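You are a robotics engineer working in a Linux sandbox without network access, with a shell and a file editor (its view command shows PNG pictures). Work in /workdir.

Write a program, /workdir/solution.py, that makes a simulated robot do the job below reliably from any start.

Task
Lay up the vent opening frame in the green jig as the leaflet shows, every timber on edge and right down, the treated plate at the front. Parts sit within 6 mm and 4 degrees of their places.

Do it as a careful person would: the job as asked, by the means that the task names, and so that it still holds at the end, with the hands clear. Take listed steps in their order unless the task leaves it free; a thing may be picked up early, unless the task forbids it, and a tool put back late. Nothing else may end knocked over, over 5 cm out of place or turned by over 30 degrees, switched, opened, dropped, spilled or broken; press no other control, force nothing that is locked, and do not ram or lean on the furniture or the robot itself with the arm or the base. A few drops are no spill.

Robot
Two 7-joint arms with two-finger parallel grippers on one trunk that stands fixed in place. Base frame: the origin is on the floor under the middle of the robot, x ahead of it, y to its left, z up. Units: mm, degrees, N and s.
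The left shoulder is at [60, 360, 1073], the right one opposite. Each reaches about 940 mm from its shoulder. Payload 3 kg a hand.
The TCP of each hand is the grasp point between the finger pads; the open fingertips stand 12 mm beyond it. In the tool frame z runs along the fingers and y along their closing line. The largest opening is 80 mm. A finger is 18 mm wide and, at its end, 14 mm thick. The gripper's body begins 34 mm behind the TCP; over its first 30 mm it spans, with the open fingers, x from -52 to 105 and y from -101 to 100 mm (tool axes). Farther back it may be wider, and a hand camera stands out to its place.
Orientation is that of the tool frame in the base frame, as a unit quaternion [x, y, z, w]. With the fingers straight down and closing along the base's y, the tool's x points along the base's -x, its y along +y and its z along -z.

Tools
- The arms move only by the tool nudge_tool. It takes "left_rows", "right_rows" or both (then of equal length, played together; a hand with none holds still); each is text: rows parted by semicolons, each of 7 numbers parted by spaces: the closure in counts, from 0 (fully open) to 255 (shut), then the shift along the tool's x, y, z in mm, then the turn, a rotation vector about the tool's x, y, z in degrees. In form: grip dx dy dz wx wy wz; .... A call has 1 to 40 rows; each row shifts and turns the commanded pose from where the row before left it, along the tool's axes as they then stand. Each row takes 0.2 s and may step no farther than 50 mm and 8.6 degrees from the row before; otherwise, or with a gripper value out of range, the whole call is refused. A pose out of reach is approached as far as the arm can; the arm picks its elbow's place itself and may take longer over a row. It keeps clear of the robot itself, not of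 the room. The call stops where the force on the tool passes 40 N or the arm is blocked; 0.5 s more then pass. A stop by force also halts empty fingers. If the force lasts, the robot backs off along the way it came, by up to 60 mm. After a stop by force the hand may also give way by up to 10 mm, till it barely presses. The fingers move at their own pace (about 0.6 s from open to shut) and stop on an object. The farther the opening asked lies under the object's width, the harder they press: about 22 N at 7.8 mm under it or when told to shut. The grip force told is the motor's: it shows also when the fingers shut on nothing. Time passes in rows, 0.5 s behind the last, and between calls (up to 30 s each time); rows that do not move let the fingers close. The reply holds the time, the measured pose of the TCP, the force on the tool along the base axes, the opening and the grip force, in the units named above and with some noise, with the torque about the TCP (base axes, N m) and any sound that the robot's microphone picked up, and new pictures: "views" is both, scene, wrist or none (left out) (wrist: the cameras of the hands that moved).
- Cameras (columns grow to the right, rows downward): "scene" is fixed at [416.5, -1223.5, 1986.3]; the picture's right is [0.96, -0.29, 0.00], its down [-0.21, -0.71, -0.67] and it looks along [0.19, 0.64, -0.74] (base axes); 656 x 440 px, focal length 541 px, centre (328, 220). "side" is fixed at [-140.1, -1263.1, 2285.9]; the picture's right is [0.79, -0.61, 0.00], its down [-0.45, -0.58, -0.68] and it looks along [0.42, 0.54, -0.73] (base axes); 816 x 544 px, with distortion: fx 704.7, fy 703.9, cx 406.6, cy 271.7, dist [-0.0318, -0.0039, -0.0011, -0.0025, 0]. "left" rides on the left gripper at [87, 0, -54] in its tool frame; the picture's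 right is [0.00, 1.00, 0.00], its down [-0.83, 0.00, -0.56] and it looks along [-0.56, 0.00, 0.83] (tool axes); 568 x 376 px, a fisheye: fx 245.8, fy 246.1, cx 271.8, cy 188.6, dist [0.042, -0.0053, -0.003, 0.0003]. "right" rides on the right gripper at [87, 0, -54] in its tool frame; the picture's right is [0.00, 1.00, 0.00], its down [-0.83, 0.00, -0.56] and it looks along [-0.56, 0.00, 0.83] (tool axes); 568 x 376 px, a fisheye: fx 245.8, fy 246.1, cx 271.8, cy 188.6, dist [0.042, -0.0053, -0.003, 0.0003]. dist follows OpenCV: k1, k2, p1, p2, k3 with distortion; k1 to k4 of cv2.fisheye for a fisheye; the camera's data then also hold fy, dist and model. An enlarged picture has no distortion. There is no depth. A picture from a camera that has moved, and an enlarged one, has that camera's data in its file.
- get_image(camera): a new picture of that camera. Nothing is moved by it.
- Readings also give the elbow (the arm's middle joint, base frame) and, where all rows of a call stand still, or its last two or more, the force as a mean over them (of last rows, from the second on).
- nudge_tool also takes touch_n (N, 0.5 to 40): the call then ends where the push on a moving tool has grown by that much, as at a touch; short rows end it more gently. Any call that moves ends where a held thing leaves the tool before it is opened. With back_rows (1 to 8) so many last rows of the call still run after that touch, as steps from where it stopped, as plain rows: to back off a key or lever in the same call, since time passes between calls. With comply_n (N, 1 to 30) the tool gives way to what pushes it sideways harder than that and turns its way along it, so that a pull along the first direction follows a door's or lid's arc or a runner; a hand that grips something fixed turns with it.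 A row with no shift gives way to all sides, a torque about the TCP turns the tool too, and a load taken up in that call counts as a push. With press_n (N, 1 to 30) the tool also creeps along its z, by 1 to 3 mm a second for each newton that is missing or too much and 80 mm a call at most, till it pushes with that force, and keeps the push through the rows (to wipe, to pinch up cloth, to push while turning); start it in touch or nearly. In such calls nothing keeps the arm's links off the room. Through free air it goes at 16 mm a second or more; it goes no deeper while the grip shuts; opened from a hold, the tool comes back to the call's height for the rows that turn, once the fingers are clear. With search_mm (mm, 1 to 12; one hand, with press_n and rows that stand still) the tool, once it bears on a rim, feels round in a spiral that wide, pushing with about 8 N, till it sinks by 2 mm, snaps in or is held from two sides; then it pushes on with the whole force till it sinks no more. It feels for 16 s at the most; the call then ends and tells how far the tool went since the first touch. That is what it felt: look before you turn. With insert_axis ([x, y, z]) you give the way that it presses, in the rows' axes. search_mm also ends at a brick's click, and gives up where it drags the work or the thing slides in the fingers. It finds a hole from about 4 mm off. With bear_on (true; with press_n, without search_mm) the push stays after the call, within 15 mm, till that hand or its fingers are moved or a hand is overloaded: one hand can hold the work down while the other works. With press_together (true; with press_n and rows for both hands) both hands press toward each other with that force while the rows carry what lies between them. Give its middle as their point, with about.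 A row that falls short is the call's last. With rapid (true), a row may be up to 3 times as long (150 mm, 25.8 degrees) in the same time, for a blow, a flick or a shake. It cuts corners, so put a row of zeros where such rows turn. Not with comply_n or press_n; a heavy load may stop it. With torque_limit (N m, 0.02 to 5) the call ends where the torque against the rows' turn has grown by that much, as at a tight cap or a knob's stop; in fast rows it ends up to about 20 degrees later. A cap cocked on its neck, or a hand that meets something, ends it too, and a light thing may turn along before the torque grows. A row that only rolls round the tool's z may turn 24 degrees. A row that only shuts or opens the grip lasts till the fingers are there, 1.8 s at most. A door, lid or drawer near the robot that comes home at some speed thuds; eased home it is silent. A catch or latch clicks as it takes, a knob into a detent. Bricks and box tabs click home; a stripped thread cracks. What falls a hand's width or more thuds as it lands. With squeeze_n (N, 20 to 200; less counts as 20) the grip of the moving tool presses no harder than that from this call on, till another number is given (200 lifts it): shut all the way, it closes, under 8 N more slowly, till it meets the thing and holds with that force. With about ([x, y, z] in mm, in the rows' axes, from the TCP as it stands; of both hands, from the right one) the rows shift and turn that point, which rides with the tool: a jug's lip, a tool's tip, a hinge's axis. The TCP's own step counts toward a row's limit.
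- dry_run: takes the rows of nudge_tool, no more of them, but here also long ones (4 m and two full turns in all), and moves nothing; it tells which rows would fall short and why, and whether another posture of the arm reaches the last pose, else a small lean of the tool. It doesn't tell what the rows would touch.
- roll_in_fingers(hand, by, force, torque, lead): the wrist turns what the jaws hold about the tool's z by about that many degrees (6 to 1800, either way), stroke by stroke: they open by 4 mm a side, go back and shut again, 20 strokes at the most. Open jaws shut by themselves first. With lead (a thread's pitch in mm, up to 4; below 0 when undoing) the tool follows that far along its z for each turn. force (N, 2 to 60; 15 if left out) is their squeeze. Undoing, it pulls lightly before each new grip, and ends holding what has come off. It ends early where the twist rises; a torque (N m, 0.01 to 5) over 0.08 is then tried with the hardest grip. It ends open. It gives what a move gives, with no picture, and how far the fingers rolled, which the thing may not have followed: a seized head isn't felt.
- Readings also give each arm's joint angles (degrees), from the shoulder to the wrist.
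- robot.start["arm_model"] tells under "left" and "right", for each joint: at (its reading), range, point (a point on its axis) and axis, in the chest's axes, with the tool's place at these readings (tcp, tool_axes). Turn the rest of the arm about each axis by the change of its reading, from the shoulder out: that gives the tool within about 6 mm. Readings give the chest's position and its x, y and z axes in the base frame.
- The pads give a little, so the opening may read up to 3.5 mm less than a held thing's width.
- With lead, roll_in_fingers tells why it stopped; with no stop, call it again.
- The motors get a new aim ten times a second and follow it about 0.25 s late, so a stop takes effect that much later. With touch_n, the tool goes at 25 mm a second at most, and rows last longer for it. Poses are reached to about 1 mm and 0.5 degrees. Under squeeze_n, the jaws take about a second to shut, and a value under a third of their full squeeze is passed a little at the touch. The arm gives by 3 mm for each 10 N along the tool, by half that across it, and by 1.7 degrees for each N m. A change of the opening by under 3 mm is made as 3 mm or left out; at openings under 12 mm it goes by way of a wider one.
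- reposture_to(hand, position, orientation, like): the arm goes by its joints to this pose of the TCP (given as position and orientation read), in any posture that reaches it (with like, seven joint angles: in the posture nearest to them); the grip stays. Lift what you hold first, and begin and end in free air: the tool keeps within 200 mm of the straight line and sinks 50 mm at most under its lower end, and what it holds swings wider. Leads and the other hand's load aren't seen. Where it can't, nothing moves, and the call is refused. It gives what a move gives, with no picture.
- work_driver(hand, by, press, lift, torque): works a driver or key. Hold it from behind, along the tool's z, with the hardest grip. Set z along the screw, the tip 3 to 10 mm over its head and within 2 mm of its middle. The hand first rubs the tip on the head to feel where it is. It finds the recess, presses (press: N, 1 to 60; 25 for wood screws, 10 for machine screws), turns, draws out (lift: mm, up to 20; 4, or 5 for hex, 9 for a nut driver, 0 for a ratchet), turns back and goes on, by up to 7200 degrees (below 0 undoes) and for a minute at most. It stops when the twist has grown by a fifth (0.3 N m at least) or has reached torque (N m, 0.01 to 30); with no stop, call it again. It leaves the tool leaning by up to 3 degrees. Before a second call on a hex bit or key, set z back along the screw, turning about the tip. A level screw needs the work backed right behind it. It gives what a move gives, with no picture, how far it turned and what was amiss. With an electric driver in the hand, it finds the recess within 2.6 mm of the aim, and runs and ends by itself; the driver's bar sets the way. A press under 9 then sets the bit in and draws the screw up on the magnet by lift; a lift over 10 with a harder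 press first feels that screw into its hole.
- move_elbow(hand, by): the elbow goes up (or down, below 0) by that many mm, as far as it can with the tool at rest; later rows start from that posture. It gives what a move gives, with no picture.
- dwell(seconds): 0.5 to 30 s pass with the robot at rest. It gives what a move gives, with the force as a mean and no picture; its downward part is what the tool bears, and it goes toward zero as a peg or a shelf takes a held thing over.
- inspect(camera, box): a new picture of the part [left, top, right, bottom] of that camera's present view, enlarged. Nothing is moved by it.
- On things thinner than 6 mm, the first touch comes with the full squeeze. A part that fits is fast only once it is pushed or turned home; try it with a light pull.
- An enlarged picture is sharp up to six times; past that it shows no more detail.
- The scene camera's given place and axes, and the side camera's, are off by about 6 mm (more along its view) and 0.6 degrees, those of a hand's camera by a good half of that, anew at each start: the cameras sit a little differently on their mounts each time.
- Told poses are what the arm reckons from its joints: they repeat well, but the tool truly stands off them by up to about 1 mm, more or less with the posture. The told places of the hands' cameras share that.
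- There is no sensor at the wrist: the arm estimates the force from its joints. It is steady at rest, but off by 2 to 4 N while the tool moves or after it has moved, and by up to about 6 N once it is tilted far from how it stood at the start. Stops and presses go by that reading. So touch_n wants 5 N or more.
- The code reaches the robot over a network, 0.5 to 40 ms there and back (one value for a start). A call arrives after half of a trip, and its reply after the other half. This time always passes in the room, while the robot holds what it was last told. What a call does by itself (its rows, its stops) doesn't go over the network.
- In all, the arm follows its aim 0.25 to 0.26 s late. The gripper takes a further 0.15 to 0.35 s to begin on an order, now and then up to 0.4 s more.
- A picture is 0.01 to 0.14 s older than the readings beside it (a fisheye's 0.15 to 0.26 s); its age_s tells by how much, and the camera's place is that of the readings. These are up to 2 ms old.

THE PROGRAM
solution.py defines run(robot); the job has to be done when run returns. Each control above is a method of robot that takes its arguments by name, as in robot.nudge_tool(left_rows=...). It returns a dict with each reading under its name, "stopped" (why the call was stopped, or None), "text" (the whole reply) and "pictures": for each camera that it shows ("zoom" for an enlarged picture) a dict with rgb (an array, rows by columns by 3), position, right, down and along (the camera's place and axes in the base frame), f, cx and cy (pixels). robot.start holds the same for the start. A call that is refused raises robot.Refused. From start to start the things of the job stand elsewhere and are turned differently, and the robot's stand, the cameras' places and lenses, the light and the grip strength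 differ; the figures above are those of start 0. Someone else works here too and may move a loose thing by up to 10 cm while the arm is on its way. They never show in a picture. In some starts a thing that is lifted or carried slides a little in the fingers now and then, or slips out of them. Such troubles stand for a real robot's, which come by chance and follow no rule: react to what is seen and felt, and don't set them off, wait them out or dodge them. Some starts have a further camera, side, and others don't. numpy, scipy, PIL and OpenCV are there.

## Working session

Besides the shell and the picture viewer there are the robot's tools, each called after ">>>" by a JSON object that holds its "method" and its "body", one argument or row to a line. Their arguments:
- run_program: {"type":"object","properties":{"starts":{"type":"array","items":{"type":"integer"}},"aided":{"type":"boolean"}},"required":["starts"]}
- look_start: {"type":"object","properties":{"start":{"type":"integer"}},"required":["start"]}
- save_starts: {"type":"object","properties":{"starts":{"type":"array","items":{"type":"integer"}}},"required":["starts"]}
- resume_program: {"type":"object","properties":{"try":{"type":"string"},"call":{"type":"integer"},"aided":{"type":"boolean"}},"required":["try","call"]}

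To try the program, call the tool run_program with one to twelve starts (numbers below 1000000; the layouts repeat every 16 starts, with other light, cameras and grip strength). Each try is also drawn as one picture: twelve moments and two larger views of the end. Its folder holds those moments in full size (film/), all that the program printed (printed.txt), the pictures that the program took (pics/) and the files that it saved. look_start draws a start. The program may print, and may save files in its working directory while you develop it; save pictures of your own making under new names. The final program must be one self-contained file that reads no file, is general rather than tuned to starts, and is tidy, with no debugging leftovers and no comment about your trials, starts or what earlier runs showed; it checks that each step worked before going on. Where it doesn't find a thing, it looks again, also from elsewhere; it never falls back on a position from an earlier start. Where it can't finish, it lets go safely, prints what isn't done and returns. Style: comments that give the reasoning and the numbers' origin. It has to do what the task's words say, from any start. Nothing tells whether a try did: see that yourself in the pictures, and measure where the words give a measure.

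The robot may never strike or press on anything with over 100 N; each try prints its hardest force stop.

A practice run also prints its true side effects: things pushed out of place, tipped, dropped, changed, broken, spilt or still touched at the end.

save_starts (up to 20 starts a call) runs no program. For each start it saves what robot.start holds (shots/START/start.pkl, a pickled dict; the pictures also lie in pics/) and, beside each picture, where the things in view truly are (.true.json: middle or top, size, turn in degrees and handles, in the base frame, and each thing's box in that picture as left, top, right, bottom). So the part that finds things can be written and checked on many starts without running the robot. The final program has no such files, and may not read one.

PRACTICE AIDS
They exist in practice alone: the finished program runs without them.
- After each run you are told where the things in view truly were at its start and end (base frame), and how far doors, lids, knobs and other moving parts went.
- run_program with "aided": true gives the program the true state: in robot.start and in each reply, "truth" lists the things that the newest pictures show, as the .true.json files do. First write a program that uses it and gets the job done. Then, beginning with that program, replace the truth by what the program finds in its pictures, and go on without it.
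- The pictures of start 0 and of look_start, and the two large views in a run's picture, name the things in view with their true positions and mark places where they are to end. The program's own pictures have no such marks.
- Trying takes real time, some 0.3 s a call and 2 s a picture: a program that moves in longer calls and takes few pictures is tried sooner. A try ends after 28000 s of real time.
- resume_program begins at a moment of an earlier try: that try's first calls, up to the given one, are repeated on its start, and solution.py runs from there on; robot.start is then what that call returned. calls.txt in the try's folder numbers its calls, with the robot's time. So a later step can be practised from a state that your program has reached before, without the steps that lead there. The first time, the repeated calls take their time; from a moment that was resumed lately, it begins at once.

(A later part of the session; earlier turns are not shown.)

```bash
cd /workdir; cat tmp/collect.py; cat vis0.py; cat ba.py
```

```text
import pickle
class Arm:
    def __init__(s,robot,name):
        s.robot=robot; s.name=name; s.r=robot.start; s.aim=s.measured(); s.grip=0
    def measured(s): return Pose(s.r[s.name+'_position'],Rotation.from_quat(s.r[s.name+'_orientation']).as_matrix())
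    def move(s,*poses,speed=40,still=0,**k):
        rows=[]; a=s.aim
        for b in poses:
            w=turn_of(a.R.T@b.R); n=int(max(1,np.ceil(np.linalg.norm(b.p-a.p)/speed),np.ceil(np.linalg.norm(w)/8)))
            for i in range(n): rows.append([*((a.R@turn(w,i/n)).T@(b.p-a.p)/n),*(w/n)])
            a=b
        rows+=[[0]*6]*still
        for i in range(0,len(rows),40):
            s.r=s.robot.nudge_tool(**{s.name+'_rows':';'.join('%d '%s.grip+' '.join('%.3f'%v for v in r) for r in rows[i:i+40])},**(k if i+40>=len(rows) else {}))
            if s.r['stopped']: break
        m=s.measured(); s.aim=a
        if s.r['stopped'] or np.linalg.norm(m.p-a.p)>2.5: print('#off',s.name,a.p.round(),m.p.round(),s.r['stopped'],s.r[s.name+'_joint angles']); s.aim=m
        return s.r
DATA={}
def run(robot):
    A={h:Arm(robot,h) for h in('left','right')}; J=np.array([710,-150,818.])
    DATA['start']=robot.start
    def keep(n,a,r):
        DATA[n]=dict(hand=a.name,pic=list(r['pictures'].values())[0],tool=(a.measured().p,a.measured().R),width=a.r[a.name+'_gripper_width'],truth=r['truth'])
    def shot(n,h,cam,psi,lean,box=None,roll=0):
        a=A[h]; R=turn(Z,psi)@DOWN@turn(Y,lean)@turn(X,roll); p=J+cam-R@MOUNT.p
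        r=a.move(Pose(p,R),still=2,**({} if box else dict(views='wrist')))
        if box: r=robot.inspect(camera=h,box=box)
        keep(n,a,r)
    sg={'left':-1,'right':1}
    def park(h):
        a=A[h]
        a.move(Pose(a.aim.p*[1,1,0]+[0,0,1100],turn(Z,sg[h]*60)@DOWN),Pose([450,-600*sg[h],1120],DOWN))
    park('left'); WIDE=[100,0,444,300]
    for h in('right','left'):
        s=sg[h]; a=A[h]
        for i,(cam,psi,lean) in enumerate([((-130,-60,330),0,10),((-130,-150,200),0,0),((-40,-170,320),90,10),((-110,-90,200),90,0),((60,-110,300),180,0),((20,-150,230),180,10)]):
            shot(f'cal{h}{i}',h,np.array(cam)*[1,s,1],psi*s,lean,WIDE)
        a.move(Pose(J+[-20,-110*s,200],turn(Z,90*s)@DOWN))
        a.move(Pose(J+[0,-110*s,60],turn(Z,90*s)@DOWN),speed=25)
        r=a.move(Pose(J+[0,-110*s,40],turn(Z,90*s)@DOWN),speed=2,touch_n=7); DATA['touch'+h]=a.measured().p
        a.move(Pose(J+[0,-110*s,250],turn(Z,90*s)@DOWN))
        for i,cam in enumerate([(-90,-400,370),(30,-440,370),(30,-560,350),(-90,-580,370)]):
            shot(f'sur{h}{i}',h,np.array(cam)*[1,s,1],90*s,15)
        park(h)
    rng=np.random.default_rng(int(robot.start['left_position'][0]*10))
    for k,(h,n) in enumerate([('left','treated sole plate'),('right','top plate'),('left','king stud'),('right','cripple block'),('right','header piece'),('left','jack stud')]):
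        a=A[h]; s=sg[h]
        ts=[t for t in robot.get_image(camera='scene')['truth'] if t['name']==n and (t['centre'][1]+150)*s<-280 and t['tilt']<2 and t['centre'][0]<820]
        if not ts: continue
        t=ts[0]; c=np.array(t['centre']); R=turn(Z,t['yaw'])@DOWN; L=t['size'][0]
        a.grip=113
        a.move(Pose(a.aim.p*[.5,.5,0]+c*[.5,.5,0]+[0,0,1080],R))
        a.move(Pose(c*[1,1,0]+[0,0,1040]+R[:,0]*max(0,min(L/2-60,c[0]-480)),R),still=2); keep(f'end{k}',a,robot.inspect(camera=h,box=[170,20,374,224]))
        a.move(Pose(c*[1,1,0]+[0,0,1020]+R[:,0]*10,R),still=2); keep(f'hover{k}',a,robot.inspect(camera=h,box=[110,16,434,340]))
        a.move(Pose(c*[1,1,0]+[0,0,915],R),speed=25)
        r=a.move(Pose(c*[1,1,0]+[0,0,886],R),speed=4,still=1,touch_n=12)
        if r['stopped']: a.move(Pose(c*[1,1,0]+[0,0,1050],R)); park(h); continue
        keep(f'open{k}',a,robot.inspect(camera=h,box=[130,40,414,324]))
        a.grip=255; a.move(a.aim,still=5); keep(f'shut{k}',a,robot.inspect(camera=h,box=[130,40,414,324]))
        up=Pose(c*[1,1,0]+[0,0,1000],R)
        to=Pose(J*[1,1,0]+[rng.uniform(-120,40),-s*rng.uniform(60,330),1000],turn(Z,s*rng.choice([0,90,rng.uniform(0,90)]))@DOWN@turn(X,rng.choice([0,0,12])))
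        r=a.move(up,speed=20)
        if not r['stopped']: r=a.move(to,speed=30,still=1)
        if not r['stopped']: keep(f'held{k}',a,robot.inspect(camera=h,box=[130,40,414,324]))
        a.grip=0; a.move(a.aim,still=6); a.move(a.aim.shifted([0,0,100]))
        if k in(1,2,4,5):
            cc=to.p-J
            for i,d in enumerate([(0,0),(-80,-60),(40,-70),(40,50),(-80,60)]):
                shot(f'mess{k}_{i}',h,np.array([min(cc[0],0)+d[0],cc[1]-s*50+d[1],350]),90*s,15,WIDE)
        park(h)
    for i in range(0,len(DATA),30): pickle.dump(dict(list(DATA.items())[i:i+30]),open(f'data{i//30}.pkl','wb'))
    print('.'*1500)
import numpy as np, cv2, pickle, json, glob
def load(f):
    c=json.load(open(f.replace('.png','.json'))); c['rgb']=cv2.imread(f)[:,:,::-1].copy(); return c
def proj(c,P):
    R=np.array([c['right'],c['down'],c['along']]); q=(P-np.array(c['position']))@R.T
    f=c['f']; fy=c.get('fy',f)
    if c.get('model')=='fisheye':
        r=np.hypot(q[...,0],q[...,1])+1e-9; th=np.arctan2(r,q[...,2]); k=c['dist']
        d=th*(1+k[0]*th**2+k[1]*th**4+k[2]*th**6+k[3]*th**8)
        x,y=q[...,0]/r*d,q[...,1]/r*d
    else:
        z=np.maximum(q[...,2],1e-3)
        x,y=q[...,0]/z,q[...,1]/z
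        if 'dist' in c:
            k1,k2,p1,p2,k3=c['dist']; r2=x*x+y*y; g=1+k1*r2+k2*r2**2+k3*r2**3
            x,y=x*g+2*p1*x*y+p2*(r2+2*x*x),y*g+p1*(r2+2*y*y)+2*p2*x*y
    return np.stack([f*x+c['cx'],fy*y+c['cy']],-1)
def back(c,uv,z):
    R=np.array([c['right'],c['down'],c['along']]); d=np.array([(uv[0]-c['cx'])/c['f'],(uv[1]-c['cy'])/c['f'],1])@R
    p=np.array(c['position']); return p+d*(z-p[2])/d[2]
def ortho(c,z,x0,x1,y0,y1,s):
    X,Y=np.meshgrid(np.arange(x1,x0,-s),np.arange(y1,y0,-s),indexing='ij')
    uv=proj(c,np.stack([X,Y,X*0+z],-1)).astype(np.float32)
    return cv2.remap(c['rgb'],uv[...,0],uv[...,1],cv2.INTER_LINEAR)
import numpy as np, cv2, pickle, sys
from scipy.spatial.transform import Rotation as Rot
from scipy.optimize import least_squares
from vis0 import proj
names=['floor','top','ix0','ix1','iy','ox0','ox1','oy','vx0','vx1','vy','sx0','sx1','sy0','sy1','r']
g0=dict(floor=818,top=857,ix0=-182,ix1=182,iy=242,ox0=-202,ox1=202,oy=262,vx0=-32,vx1=64,vy=163,sx0=-142,sx1=-72,sy0=20,sy1=124,r=2)
def boxes(g):
    z=(g['floor'],g['top'])
    return np.array([[(g['ox0'],g['ix0']),(-g['iy'],g['iy']),z],[(g['ix1'],g['ox1']),(-g['iy'],g['iy']),z],
     [(g['ox0'],g['ox1']),(g['iy'],g['oy']),z],[(g['ox0'],g['ox1']),(-g['oy'],-g['iy']),z],
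     [(g['vx0'],g['vx1']),(-g['vy'],g['vy']),z],[(g['sx0'],g['sx1']),(g['sy0'],g['sy1']),z],[(g['sx0'],g['sx1']),(-g['sy1'],-g['sy0']),z]],float)
S=[]
B=boxes(g0)
for b in range(7):
  for ax in (0,1):
    L=B[b,ax,1]-B[b,ax,0]
    if L<30: continue
    for t in np.linspace(8/L,1-8/L,int(L/8)):
      for s in (0,1):
        for u in (0,1):
          if u==0 and (b,s) in ((0,0),(1,1),(2,1),(3,0)): continue
          S.append((b,ax,t,s,u))
S=np.array(S); bi,ax,tt,ss,uu=S[:,0].astype(int),S[:,1].astype(int),S[:,2],S[:,3].astype(int),S[:,4].astype(int); I=np.arange(len(S))
D=np.eye(3)[ax]; N1=np.eye(3)[1-ax]*(2*ss-1)[:,None]; N2=np.array([0,0,1.])
def pts(g,C):
    B=boxes(g); P=np.zeros((len(S),3))
    P[I,ax]=B[bi,ax,0]*(1-tt)+B[bi,ax,1]*tt; P[I,1-ax]=B[bi,1-ax,ss]; P[:,2]=B[bi,2,uu]
    v=C-P; side=(v*N1).sum(1)>0
    n=np.cross(v,D); n/=np.linalg.norm(n,axis=1)[:,None]; n*=np.sign((n*(N1+N2)).sum(1))[:,None]
    off=g['r']*(n-N1-N2)
    P=P+np.where(((uu==1)&~side)[:,None],off,0)
    ang=(v*N1).sum(1)/v[:,2]
    return P,np.where(uu==1,ang<-0.0,ang>0.08)
def hidden(P,C,B):
    d=C-P; h=np.zeros(len(P),bool)
    for k,b in enumerate(B):
        t0=(b[:,0]-2-P)/d; t1=(b[:,1]+2-P)/d
        h|=(np.minimum(t0,t1).max(1).clip(0)<np.maximum(t0,t1).min(1))&(bi!=k)
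    return h
def corr(c,e):
    R=np.array([c['right'],c['down'],c['along']]); c=dict(c)
    c['position']=c['position']+R.T@e[:3]; R=Rot.from_rotvec(e[3:]/300).as_matrix().T@R
    c['right'],c['down'],c['along']=R; return c
def fit(run,h,ids,free,kind='z',show=False):
    V=[]
    for i in ids:
        r=pickle.load(open(f'{run}/{i}{kind}.pkl','rb')); c=list(r['pictures'].values())[0]
        rf=pickle.load(open(f'{run}/{i}f.pkl','rb')); p=np.array(rf[h+'_position']); R=Rot.from_quat(rf[h+'_orientation']).as_matrix()
        m=np.ones(c['rgb'].shape[:2],np.uint8)
        for s in(-1,1):
            q=np.array([[x,s*y,z] for x in(-13,14) for y,z in((37,14),(58,14),(37,-10),(42,-45),(75,-45))])
            cv2.fillConvexPoly(m,cv2.convexHull(proj(c,q@R.T+p).astype(np.int32)),0)
        m[int(m.shape[0]*.9):]=0; m=cv2.erode(m,np.ones((9,9)),borderValue=0)
        c['mask']=m; c['img']=(c['rgb']/255.).astype(np.float32)**GAM; V.append(c)
    def unpack(x):
        g=dict(g0); g.update(zip(free,x[9:9+len(free)])); g['ix0']=-g['ix1']; return g
    def model(x,k):
        c=corr(V[k],x[3:9]); Rj=Rot.from_euler('z',x[2]/300).as_matrix(); o=np.array([x[0],x[1],0]); g=unpack(x)
        C=(c['position']-o)@Rj; P,ok=pts(g,C); return c,P,ok,C,Rj,o,g
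    x=np.array([710,-150,0,0,0,0,0,0,0]+[g0[k] for k in free]+[0],float)
    for w in (10,6,3,2,2):
        obs=[]
        for k in range(len(V)):
            c,P,ok,C,Rj,o,g=model(x,k); ok&=~hidden(P,C,boxes(g))
            uv=proj(c,P@Rj.T+o); t=proj(c,(P+D)@Rj.T+o)-uv; t/=np.linalg.norm(t,axis=1)[:,None]; n=t[:,::-1]*[1,-1]
            n*=np.sign((n*(proj(c,(P+N1)@Rj.T+o)-uv)).sum(1))[:,None]
            ok&=cv2.remap(c['mask'],uv[:,:1].astype('f'),uv[:,1:].astype('f'),0)[:,0]>0
            s=np.arange(-w-1,w+1.01,.25); pr=0
            for a in(-2,-1,0,1,2):
                q=(uv[:,None]+n[:,None]*s[None,:,None]+a*t[:,None]).astype('f'); pr=pr+cv2.remap(c['img'],q[...,0],q[...,1],cv2.INTER_CUBIC)
            pr=pr[...,0]; gr=pr[:,6:]-pr[:,:-6]; j=gr[:,1:-1].argmax(1)+1
            a,b,cc=gr[I,j-1],gr[I,j],gr[I,j+1]; d=s[j+3]+.25*np.clip(.5*(a-cc)/(a-2*b+cc-1e-9),-1,1)
            ok&=(b>0.15)&(b>=a)&(b>=cc); obs.append((ok,(uv+n*d[:,None])[ok],n[ok]))
        def res(x,split=False):
            out=[]
            for k,(ok,q,n) in enumerate(obs):
                c,P,_,C,Rj,o,g=model(x,k); out.append(((proj(c,P[ok]@Rj.T+o)-q)*n).sum(1)+x[-1])
            return out if split else np.concatenate(out)
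        x=least_squares(res,x,loss='cauchy',f_scale=w/4).x
    print(run,h,kind,'jig',x[:2].round(2),np.degrees(x[2]/300).round(3),'cam',x[3:6].round(2),np.degrees(x[6:9]/300).round(2),'bias',x[-1].round(2),'rms',[float(np.median(abs(r)).round(2)) for r in res(x,1)])
    if free: print('   ',{k:float(v.round(1)) for k,v in zip(free,x[9:])})
GAM=1
if __name__=='__main__':
  for run in('runs/004_start4','runs/004_start7'):
    free=[n for n in names if n!='ix0']
    fit(run,'right',[f'R{i}' for i in range(7)],free)
    fit(run,'left',[f'L{i}' for i in range(7)],free)
```

```bash
cd /workdir; cat > data.py <<'E'
import pickle,glob,numpy as np,cv2
def load(s):
    D={}
    for f in sorted(glob.glob(f'/workdir/runs/010_start{s}/data*.pkl')): D.update(pickle.load(open(f,'rb')))
    return D
def sheet(ims,name,cols=3,w=520):
    ims=[cv2.resize(np.ascontiguousarray(i),(w,int(w*i.shape[0]/i.shape[1])),interpolation=cv2.INTER_AREA) for i in ims]
    h=max(i.shape[0] for i in ims); ims=[np.pad(i,((0,h-i.shape[0]),(0,0),(0,0))) for i in ims]
    while len(ims)%cols: ims.append(ims[0]*0)
    cv2.imwrite(f'/workdir/pics/{name}.png',np.vstack([np.hstack(ims[i:i+cols]) for i in range(0,len(ims),cols)])[:,:,::-1])
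E
python -c "
from data import *
D=load(0); print(list(D))
sheet([D[f'cal{h}{i}']['pic']['rgb'] for h in('right','left') for i in range(6)],'a',4,450)
sheet([D[f'sur{h}{i}']['pic']['rgb'] for h in('right','left') for i in range(4)],'b',3,568)
print({k:v for k,v in D['calright0']['pic'].items() if k!='rgb'},D['calright0']['pic']['rgb'].shape)
print({k:v for k,v in D['surright0']['pic'].items() if k!='rgb'})
print(D['surright0']['truth'][:3])
"
```

```text
['start', 'calright0', 'calright1', 'calright2', 'calright3', 'calright4', 'calright5', 'touchright', 'surright0', 'surright1', 'surright2', 'surright3', 'calleft0', 'calleft1', 'calleft2', 'calleft3', 'calleft4', 'calleft5', 'touchleft', 'surleft0', 'surleft1', 'surleft2', 'surleft3', 'end0', 'hover0', 'open0', 'shut0', 'held0', 'end1', 'hover1', 'open1', 'shut1', 'held1', 'mess1_0', 'mess1_1', 'mess1_2', 'mess1_3', 'mess1_4', 'end2', 'hover2', 'end3', 'hover3', 'open3', 'shut3', 'held3', 'end4', 'hover4', 'open4', 'shut4', 'held4', 'mess4_0', 'mess4_1', 'mess4_2', 'mess4_3', 'mess4_4', 'end5', 'hover5', 'open5', 'shut5', 'held5', 'mess5_0', 'mess5_1', 'mess5_2', 'mess5_3', 'mess5_4']
{'position': array([ 580.1, -210. , 1146.9]), 'right': array([-0.0031,  1.    ,  0.0027]), 'down': array([0.9123, 0.0018, 0.4096]), 'along': array([ 0.4096,  0.0037, -0.9123]), 'f': 268.4, 'cx': 283.3, 'cy': 362.3, 'age_s': 0.219} (568, 568, 3)
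{'position': array([ 621.5, -550.3, 1187. ]), 'right': array([-0.9999, -0.0071,  0.0086]), 'down': array([-0.0038,  0.9422,  0.3351]), 'along': array([-0.0106,  0.335 , -0.9422]), 'f': 245.8, 'cx': 271.8, 'cy': 188.6, 'fy': 246.1, 'dist': array([ 0.042 , -0.0053, -0.003 ,  0.0003]), 'model': 'fisheye', 'age_s': 0.244}
[{'name': 'treated sole plate', 'centre': [708.0, 263.0, 844.0], 'size': [482.0, 38.0, 89.0], 'yaw': -3.0, 'tilt': 0, 'foot_top_z': [800.0, 889.0]}, {'name': 'top plate', 'centre': [742.0, -558.0, 844.0], 'size': [482.0, 38.0, 89.0], 'yaw': -3.0, 'tilt': 0, 'foot_top_z': [800.0, 889.0]}, {'name': 'king stud', 'centre': [598.0, 178.0, 844.0], 'size': [284.0, 38.0, 89.0], 'yaw': 6.0, 'tilt': 0, 'foot_top_z': [800.0, 889.0]}]
```

View /workdir/start0/pics/000_scene.png

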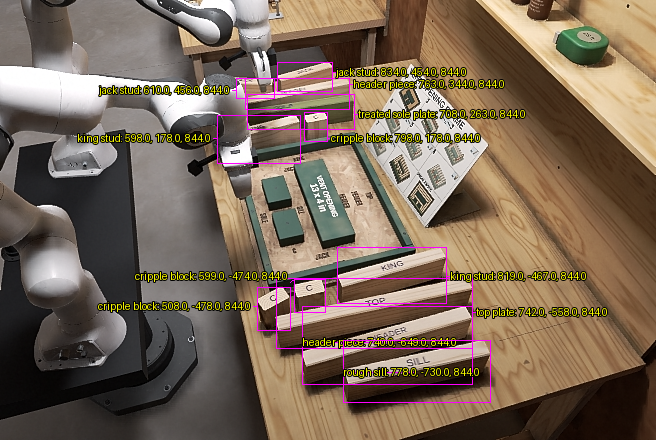

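View /workdir/pics/a.png

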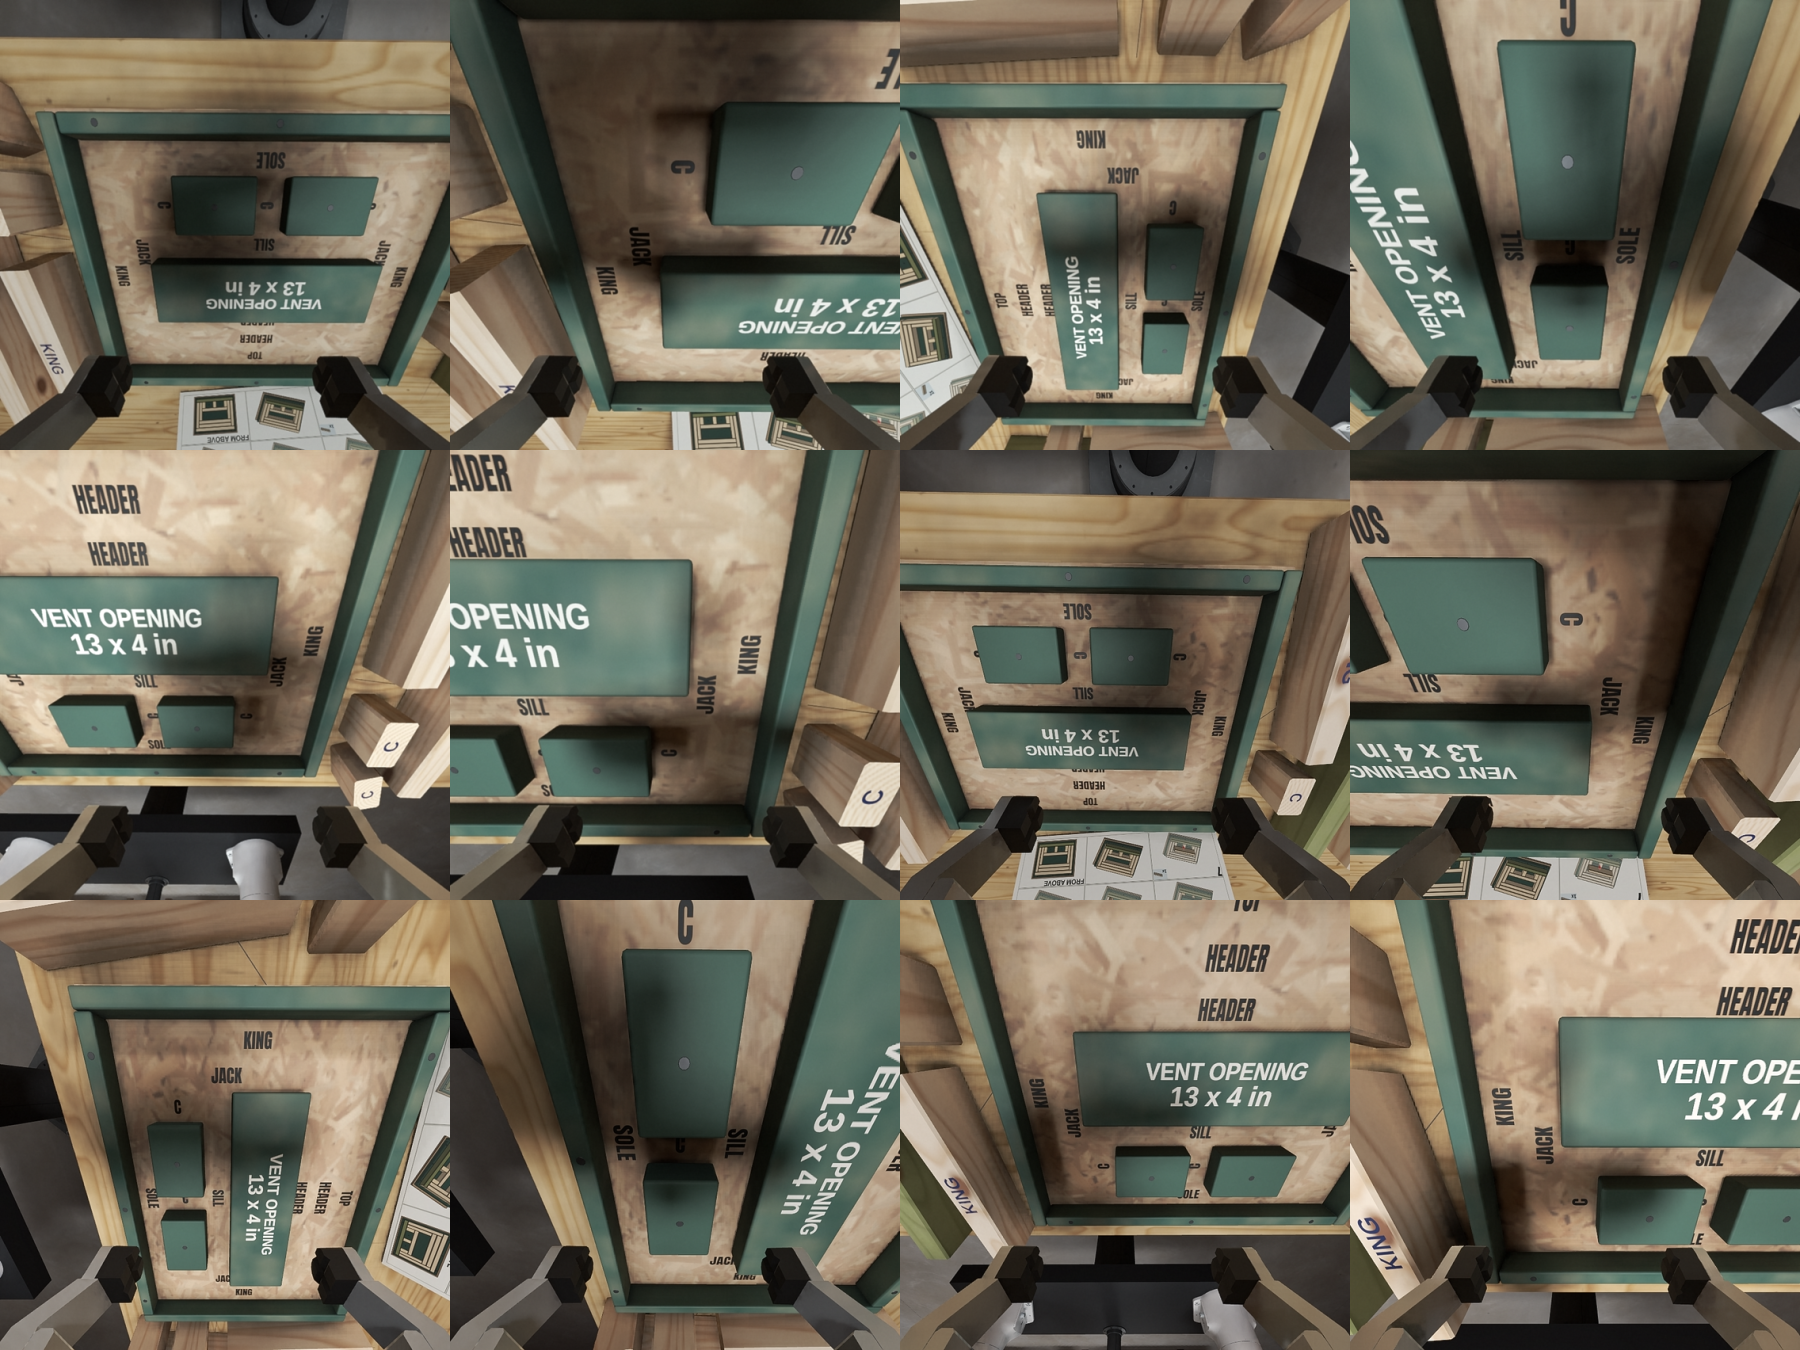

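View /workdir/pics/b.png

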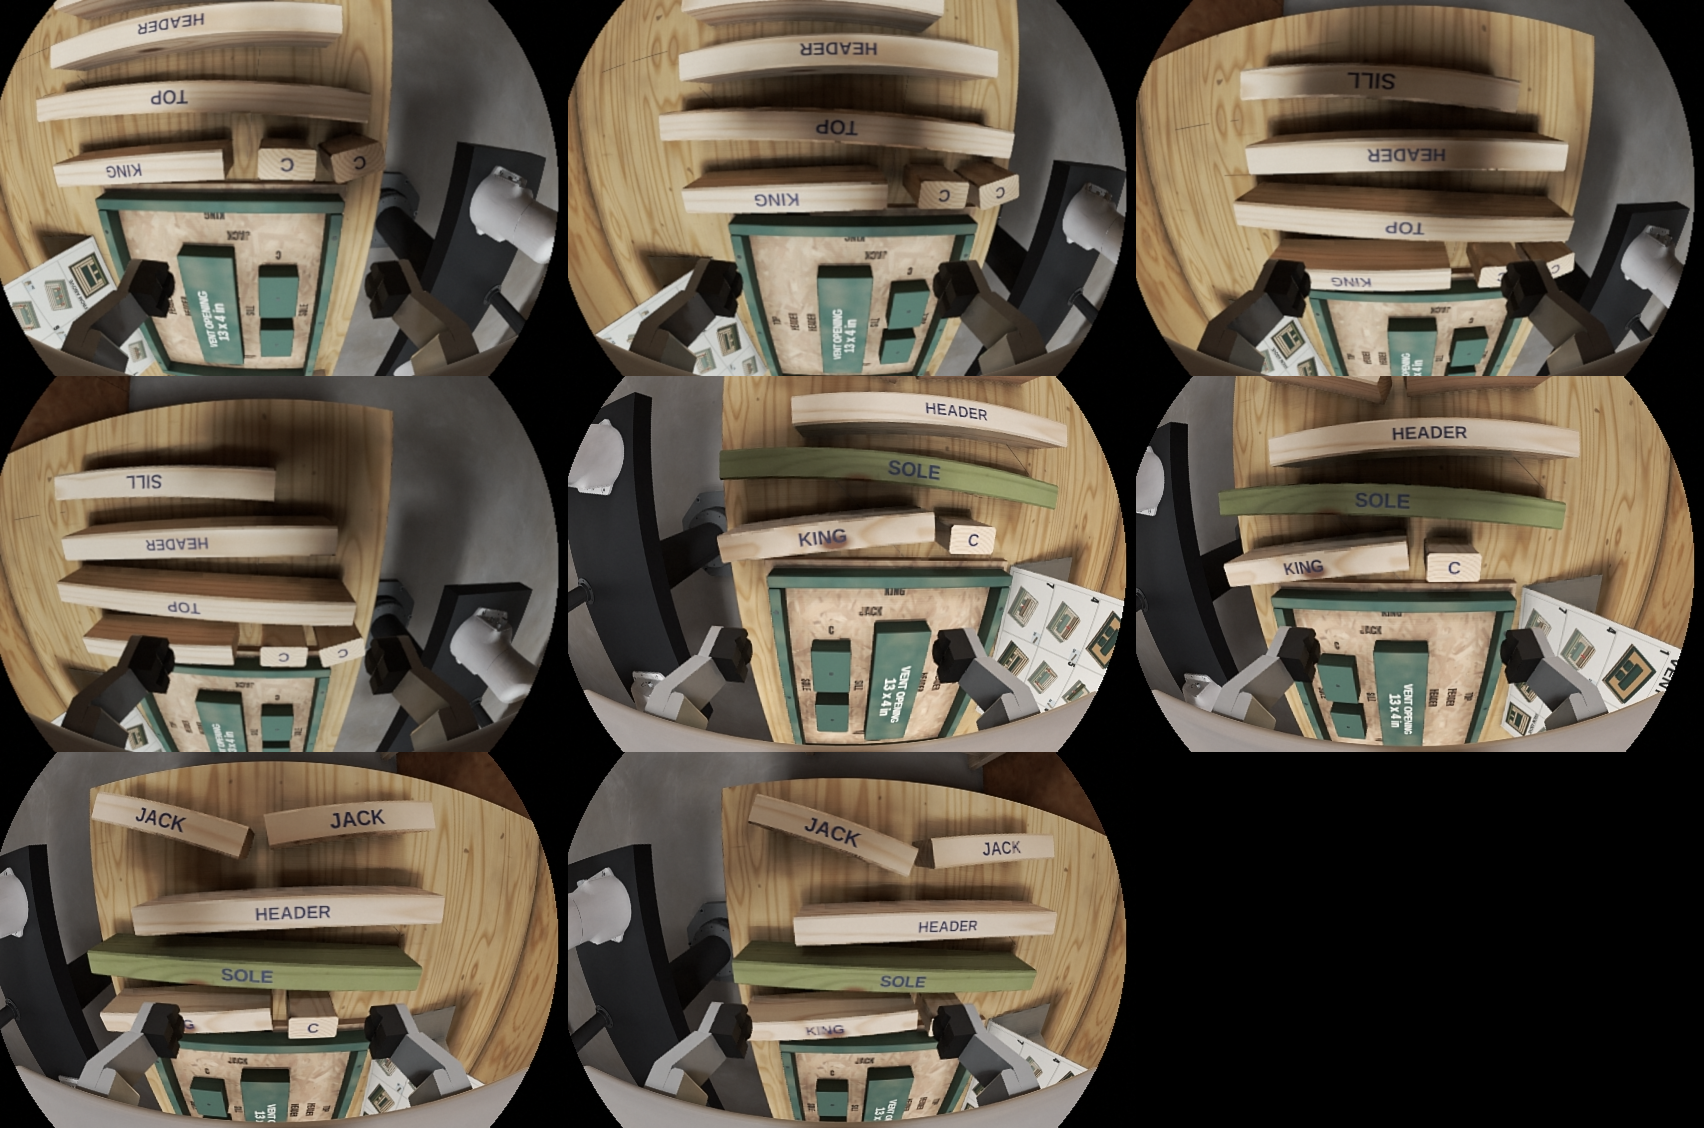

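```bash
cd /workdir; python -c "
from data import *
D=load(0)
sheet([D[f'{n}{k}']['pic']['rgb'] for k in (0,1,3,5) for n in('end','hover','open','shut','held')],'a',5,380)
sheet([D[f'mess{k}_{i}']['pic']['rgb'] for k in(1,4,5) for i in range(5)],'b',5,380)
"
```

```text
(no output)
```

View /workdir/pics/a.png

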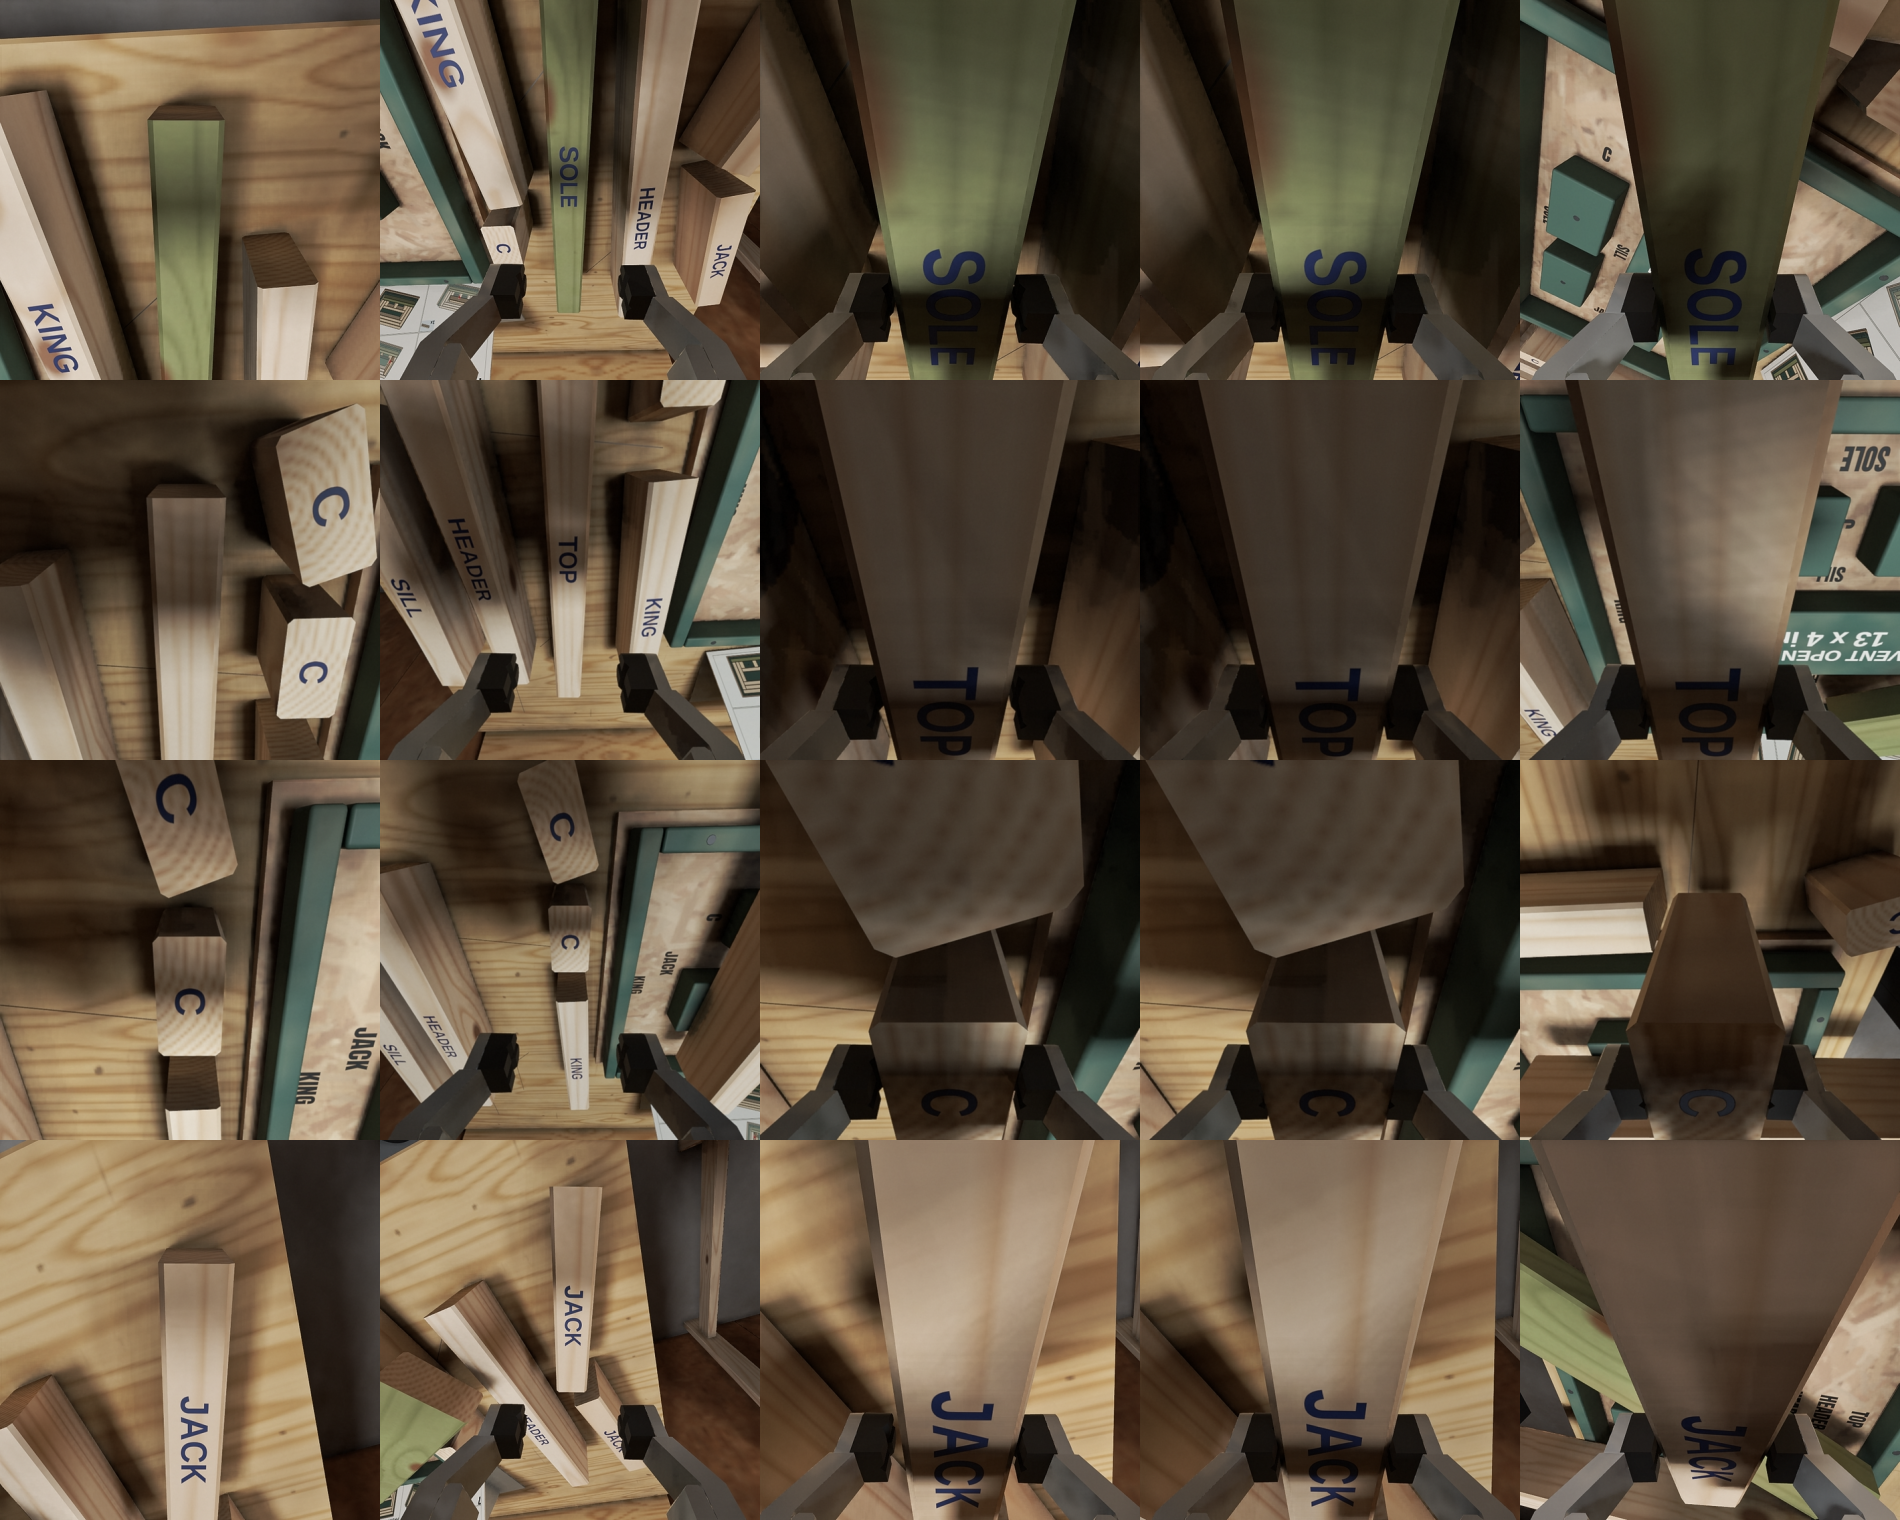

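View /workdir/pics/b.png

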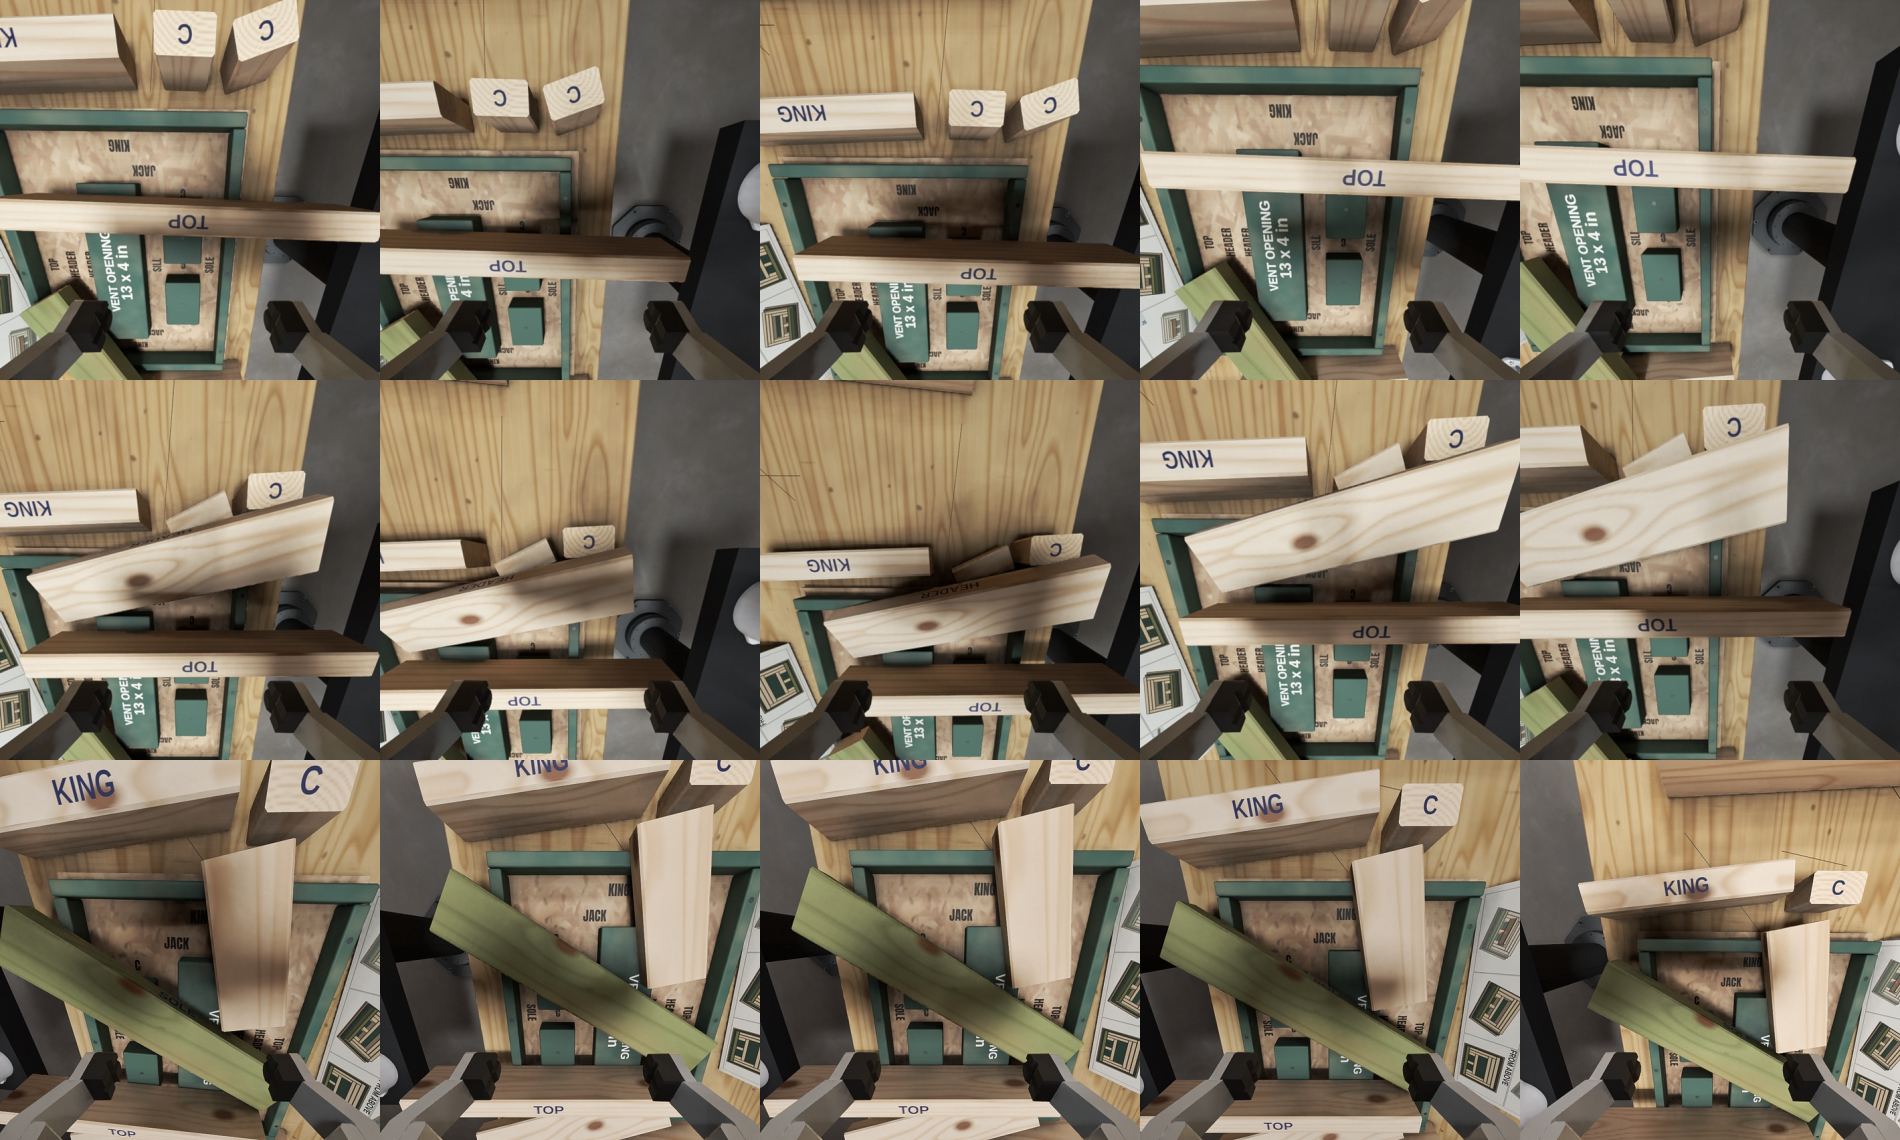

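```bash
cd /workdir; for d in runs/008_start2 runs/008_start4 runs/008_start8 runs/009_start2; do echo $d; grep -v '^ *$' $d/printed.txt | cut -c1-230 | head -24; done; python - <<'E'
import json,glob
for s in range(16):
    f=glob.glob(f'shots/{s}/pics/*scene.true.json')[0]; T=json.load(open(f))
    T=T if isinstance(T,list) else T.get('things',T)
    print(s,[(t['name'][:7],t.get('centre'),t.get('size'),t.get('yaw'),t.get('tilt')) for t in T if not any(k in t['name'] for k in('plate','stud','header','cripple','sill'))])
E
```

```text
runs/008_start2
#SLIDE treated sole plate [([0, -1, 39], 0), ([0, 0, 39], 0), ([0, 0, 43], 0), ([0, -1, 50], 0), ([0, -1, 51], 0)]
#STOP top plate 1 [ 779.9 -575.6  976.8] stopped in row 5 (right hand): the held thing left the tool; the commanded pose is now the 0.0 40.6 from [ 780. -575.  844.] to ([781.0, -577.0, 844.0], 0.0, 0, [800.0, 889.0])
#SLIDE top plate [([-1, 0, 39], 0), ([-1, -1, 133], 0)]
#STOP king stud 0 [612.1 177.1 905.3] stopped in row 3 (left hand): the held thing left the tool; the commanded pose is now the  0.0 56.7 from [611. 177. 844.] to ([611.0, 177.0, 844.0], 3.0, 0, [800.0, 889.0])
#SLIDE king stud [([1, 0, 61], 0)]
#SLIDE header piece [([0, 0, 40], 0), ([0, 0, 40], 0), ([0, 0, 41], 0), ([1, 0, 46], 0), ([0, -1, 47], 0)]
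#SLIDE jack stud [([0, 0, 40], 0), ([1, 0, 40], 0), ([1, -1, 40], 0), ([0, -1, 41], 1), ([0, 0, 40], 1)]
#SLIDE cripple block [([1, 0, 40], 0), ([1, -1, 41], 0), ([1, -1, 41], 0), ([1, 0, 40], 0), ([1, 0, 40], 0)]
#SLIDE cripple block [([0, 0, 41], 0), ([0, -1, 47], 0), ([0, 0, 47], 0), ([0, -1, 47], 0), ([0, -1, 47], 0)]
#SLIDE rough sill [([1, 0, 43], 0), ([0, -1, 43], 0), ([1, 0, 49], 0), ([1, -1, 49], 0), ([1, 0, 49], 0)]
#grip 39.0
runs/008_start4
#SLIDE top plate [([0, 0, 39], 0), ([0, 0, 39], 0), ([0, 0, 41], 0), ([1, 0, 41], 0), ([1, 0, 41], 0)]
#SLIDE king stud [([0, 0, 41], 0), ([0, 0, 40], 0), ([1, -1, 41], 0), ([0, -1, 40], 0), ([0, 0, 40], 0)]
#SLIDE king stud [([2, 1, 47], 0), ([2, 1, 47], 0), ([2, 0, 47], 0), ([1, 1, 47], 0), ([2, 1, 47], 0)]
#STOP header piece 3 [ 639.   196.2 1008.5] stopped in row 9 (left hand): the held thing left the tool; the commanded pose is now the  0.0 120.3 from [650. 337. 844.] to ([578.0, 76.0, 895.0], -35.0, 96, [856.0, 934.0])
#SLIDE header piece [([-1, 0, 42], 0), ([-1, -1, 42], 0), ([-1, 0, 47], 0), ([-18, -117, 110], 96)]
#SLIDE header piece [([0, 0, 41], 0), ([0, 0, 40], 0), ([0, 0, 40], 0), ([1, 0, 40], 1), ([1, 0, 40], 1)]
#STOP cripple block 2 [ 610.3 -398.5 1007.2] stopped in row 3 (right hand): the held thing left the tool; the commanded pose is now the 27.8 215.9 from [ 605. -476.  844.] to ([598.0, -480.0, 819.0], 2.0, 90, [800.0, 838.0])
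#SLIDE cripple block [([0, 0, 40], 1), ([0, -1, 40], 1), ([14, -80, 184], 89)]
#SLIDE cripple block [([1, 0, 38], 0), ([1, 1, 38], 0), ([1, 0, 41], 0), ([1, 0, 41], 0), ([0, 0, 41], 0)]
#grip 22.1
runs/008_start8
#SLIDE king stud [([1, 0, 41], 0), ([0, 0, 40], 0), ([0, -1, 41], 0), ([0, 0, 40], 0), ([0, 0, 48], 0)]
#STOP header piece 2 [ 629.1   23.1 1013.7] stopped in row 12 (left hand): the held thing left the tool; the commanded pose is now the 0.0 120.2 from [677. 351. 844.] to ([636.0, 59.0, 921.0], -67.0, 6, [856.0, 987.0])
#SLIDE header piece [([2, -1, 48], 1), ([1, -1, 47], 1), ([33, 14, 93], 6)]
#SLIDE jack stud [([1, 0, 39], 0), ([0, 0, 39], 0), ([2, 0, 40], 1), ([2, 0, 39], 1), ([2, 0, 39], 1)]
#SLIDE cripple block [([0, 0, 39], 0), ([-1, 0, 39], 0), ([0, 0, 40], 0), ([-1, 0, 43], 0), ([0, 0, 42], 0)]
#STOP rough sill 0 [ 683.5 -757.6  906. ] stopped in row 3 (right hand): the held thing left the tool; the commanded pose is now the 0.0 233.8 from [ 683. -758.  844.] to ([683.0, -759.0, 844.0], -1.0, 0, [800.0, 889.0])
#SLIDE rough sill [([1, -1, 62], 0)]
#grip 21.0
runs/009_start2
# 1 28 header [59, 'OUT tilt 0']
# 9 28 king s [32, 33, 32, 33, 32, 31]
# 14 6 king s [58, 'OUT tilt 0']
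# 15 28 king s [0, 93, 'OUT tilt 0']
# 17 28 treate [60, 'OUT tilt 0']
# 18 6 header [1, 110, 'OUT tilt 0']
# 25 28 header [59, 'OUT tilt 0']
                                                                      .
                                                                      .
                                                                      .
                                                                      .
                                                                      .
                                                                      .
                                                                      .
                                                                      .
                                                                      .
                                                                      .
                                                                      .
                                                                      .
                                                                      .
                                                                      .
                                                                      .
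                                                                      .
                                                                      .
0 []
1 []
2 []
3 []
4 []
5 []
6 []
7 []
8 []
9 []
10 []
11 []
12 []
13 []
14 []
15 []
```

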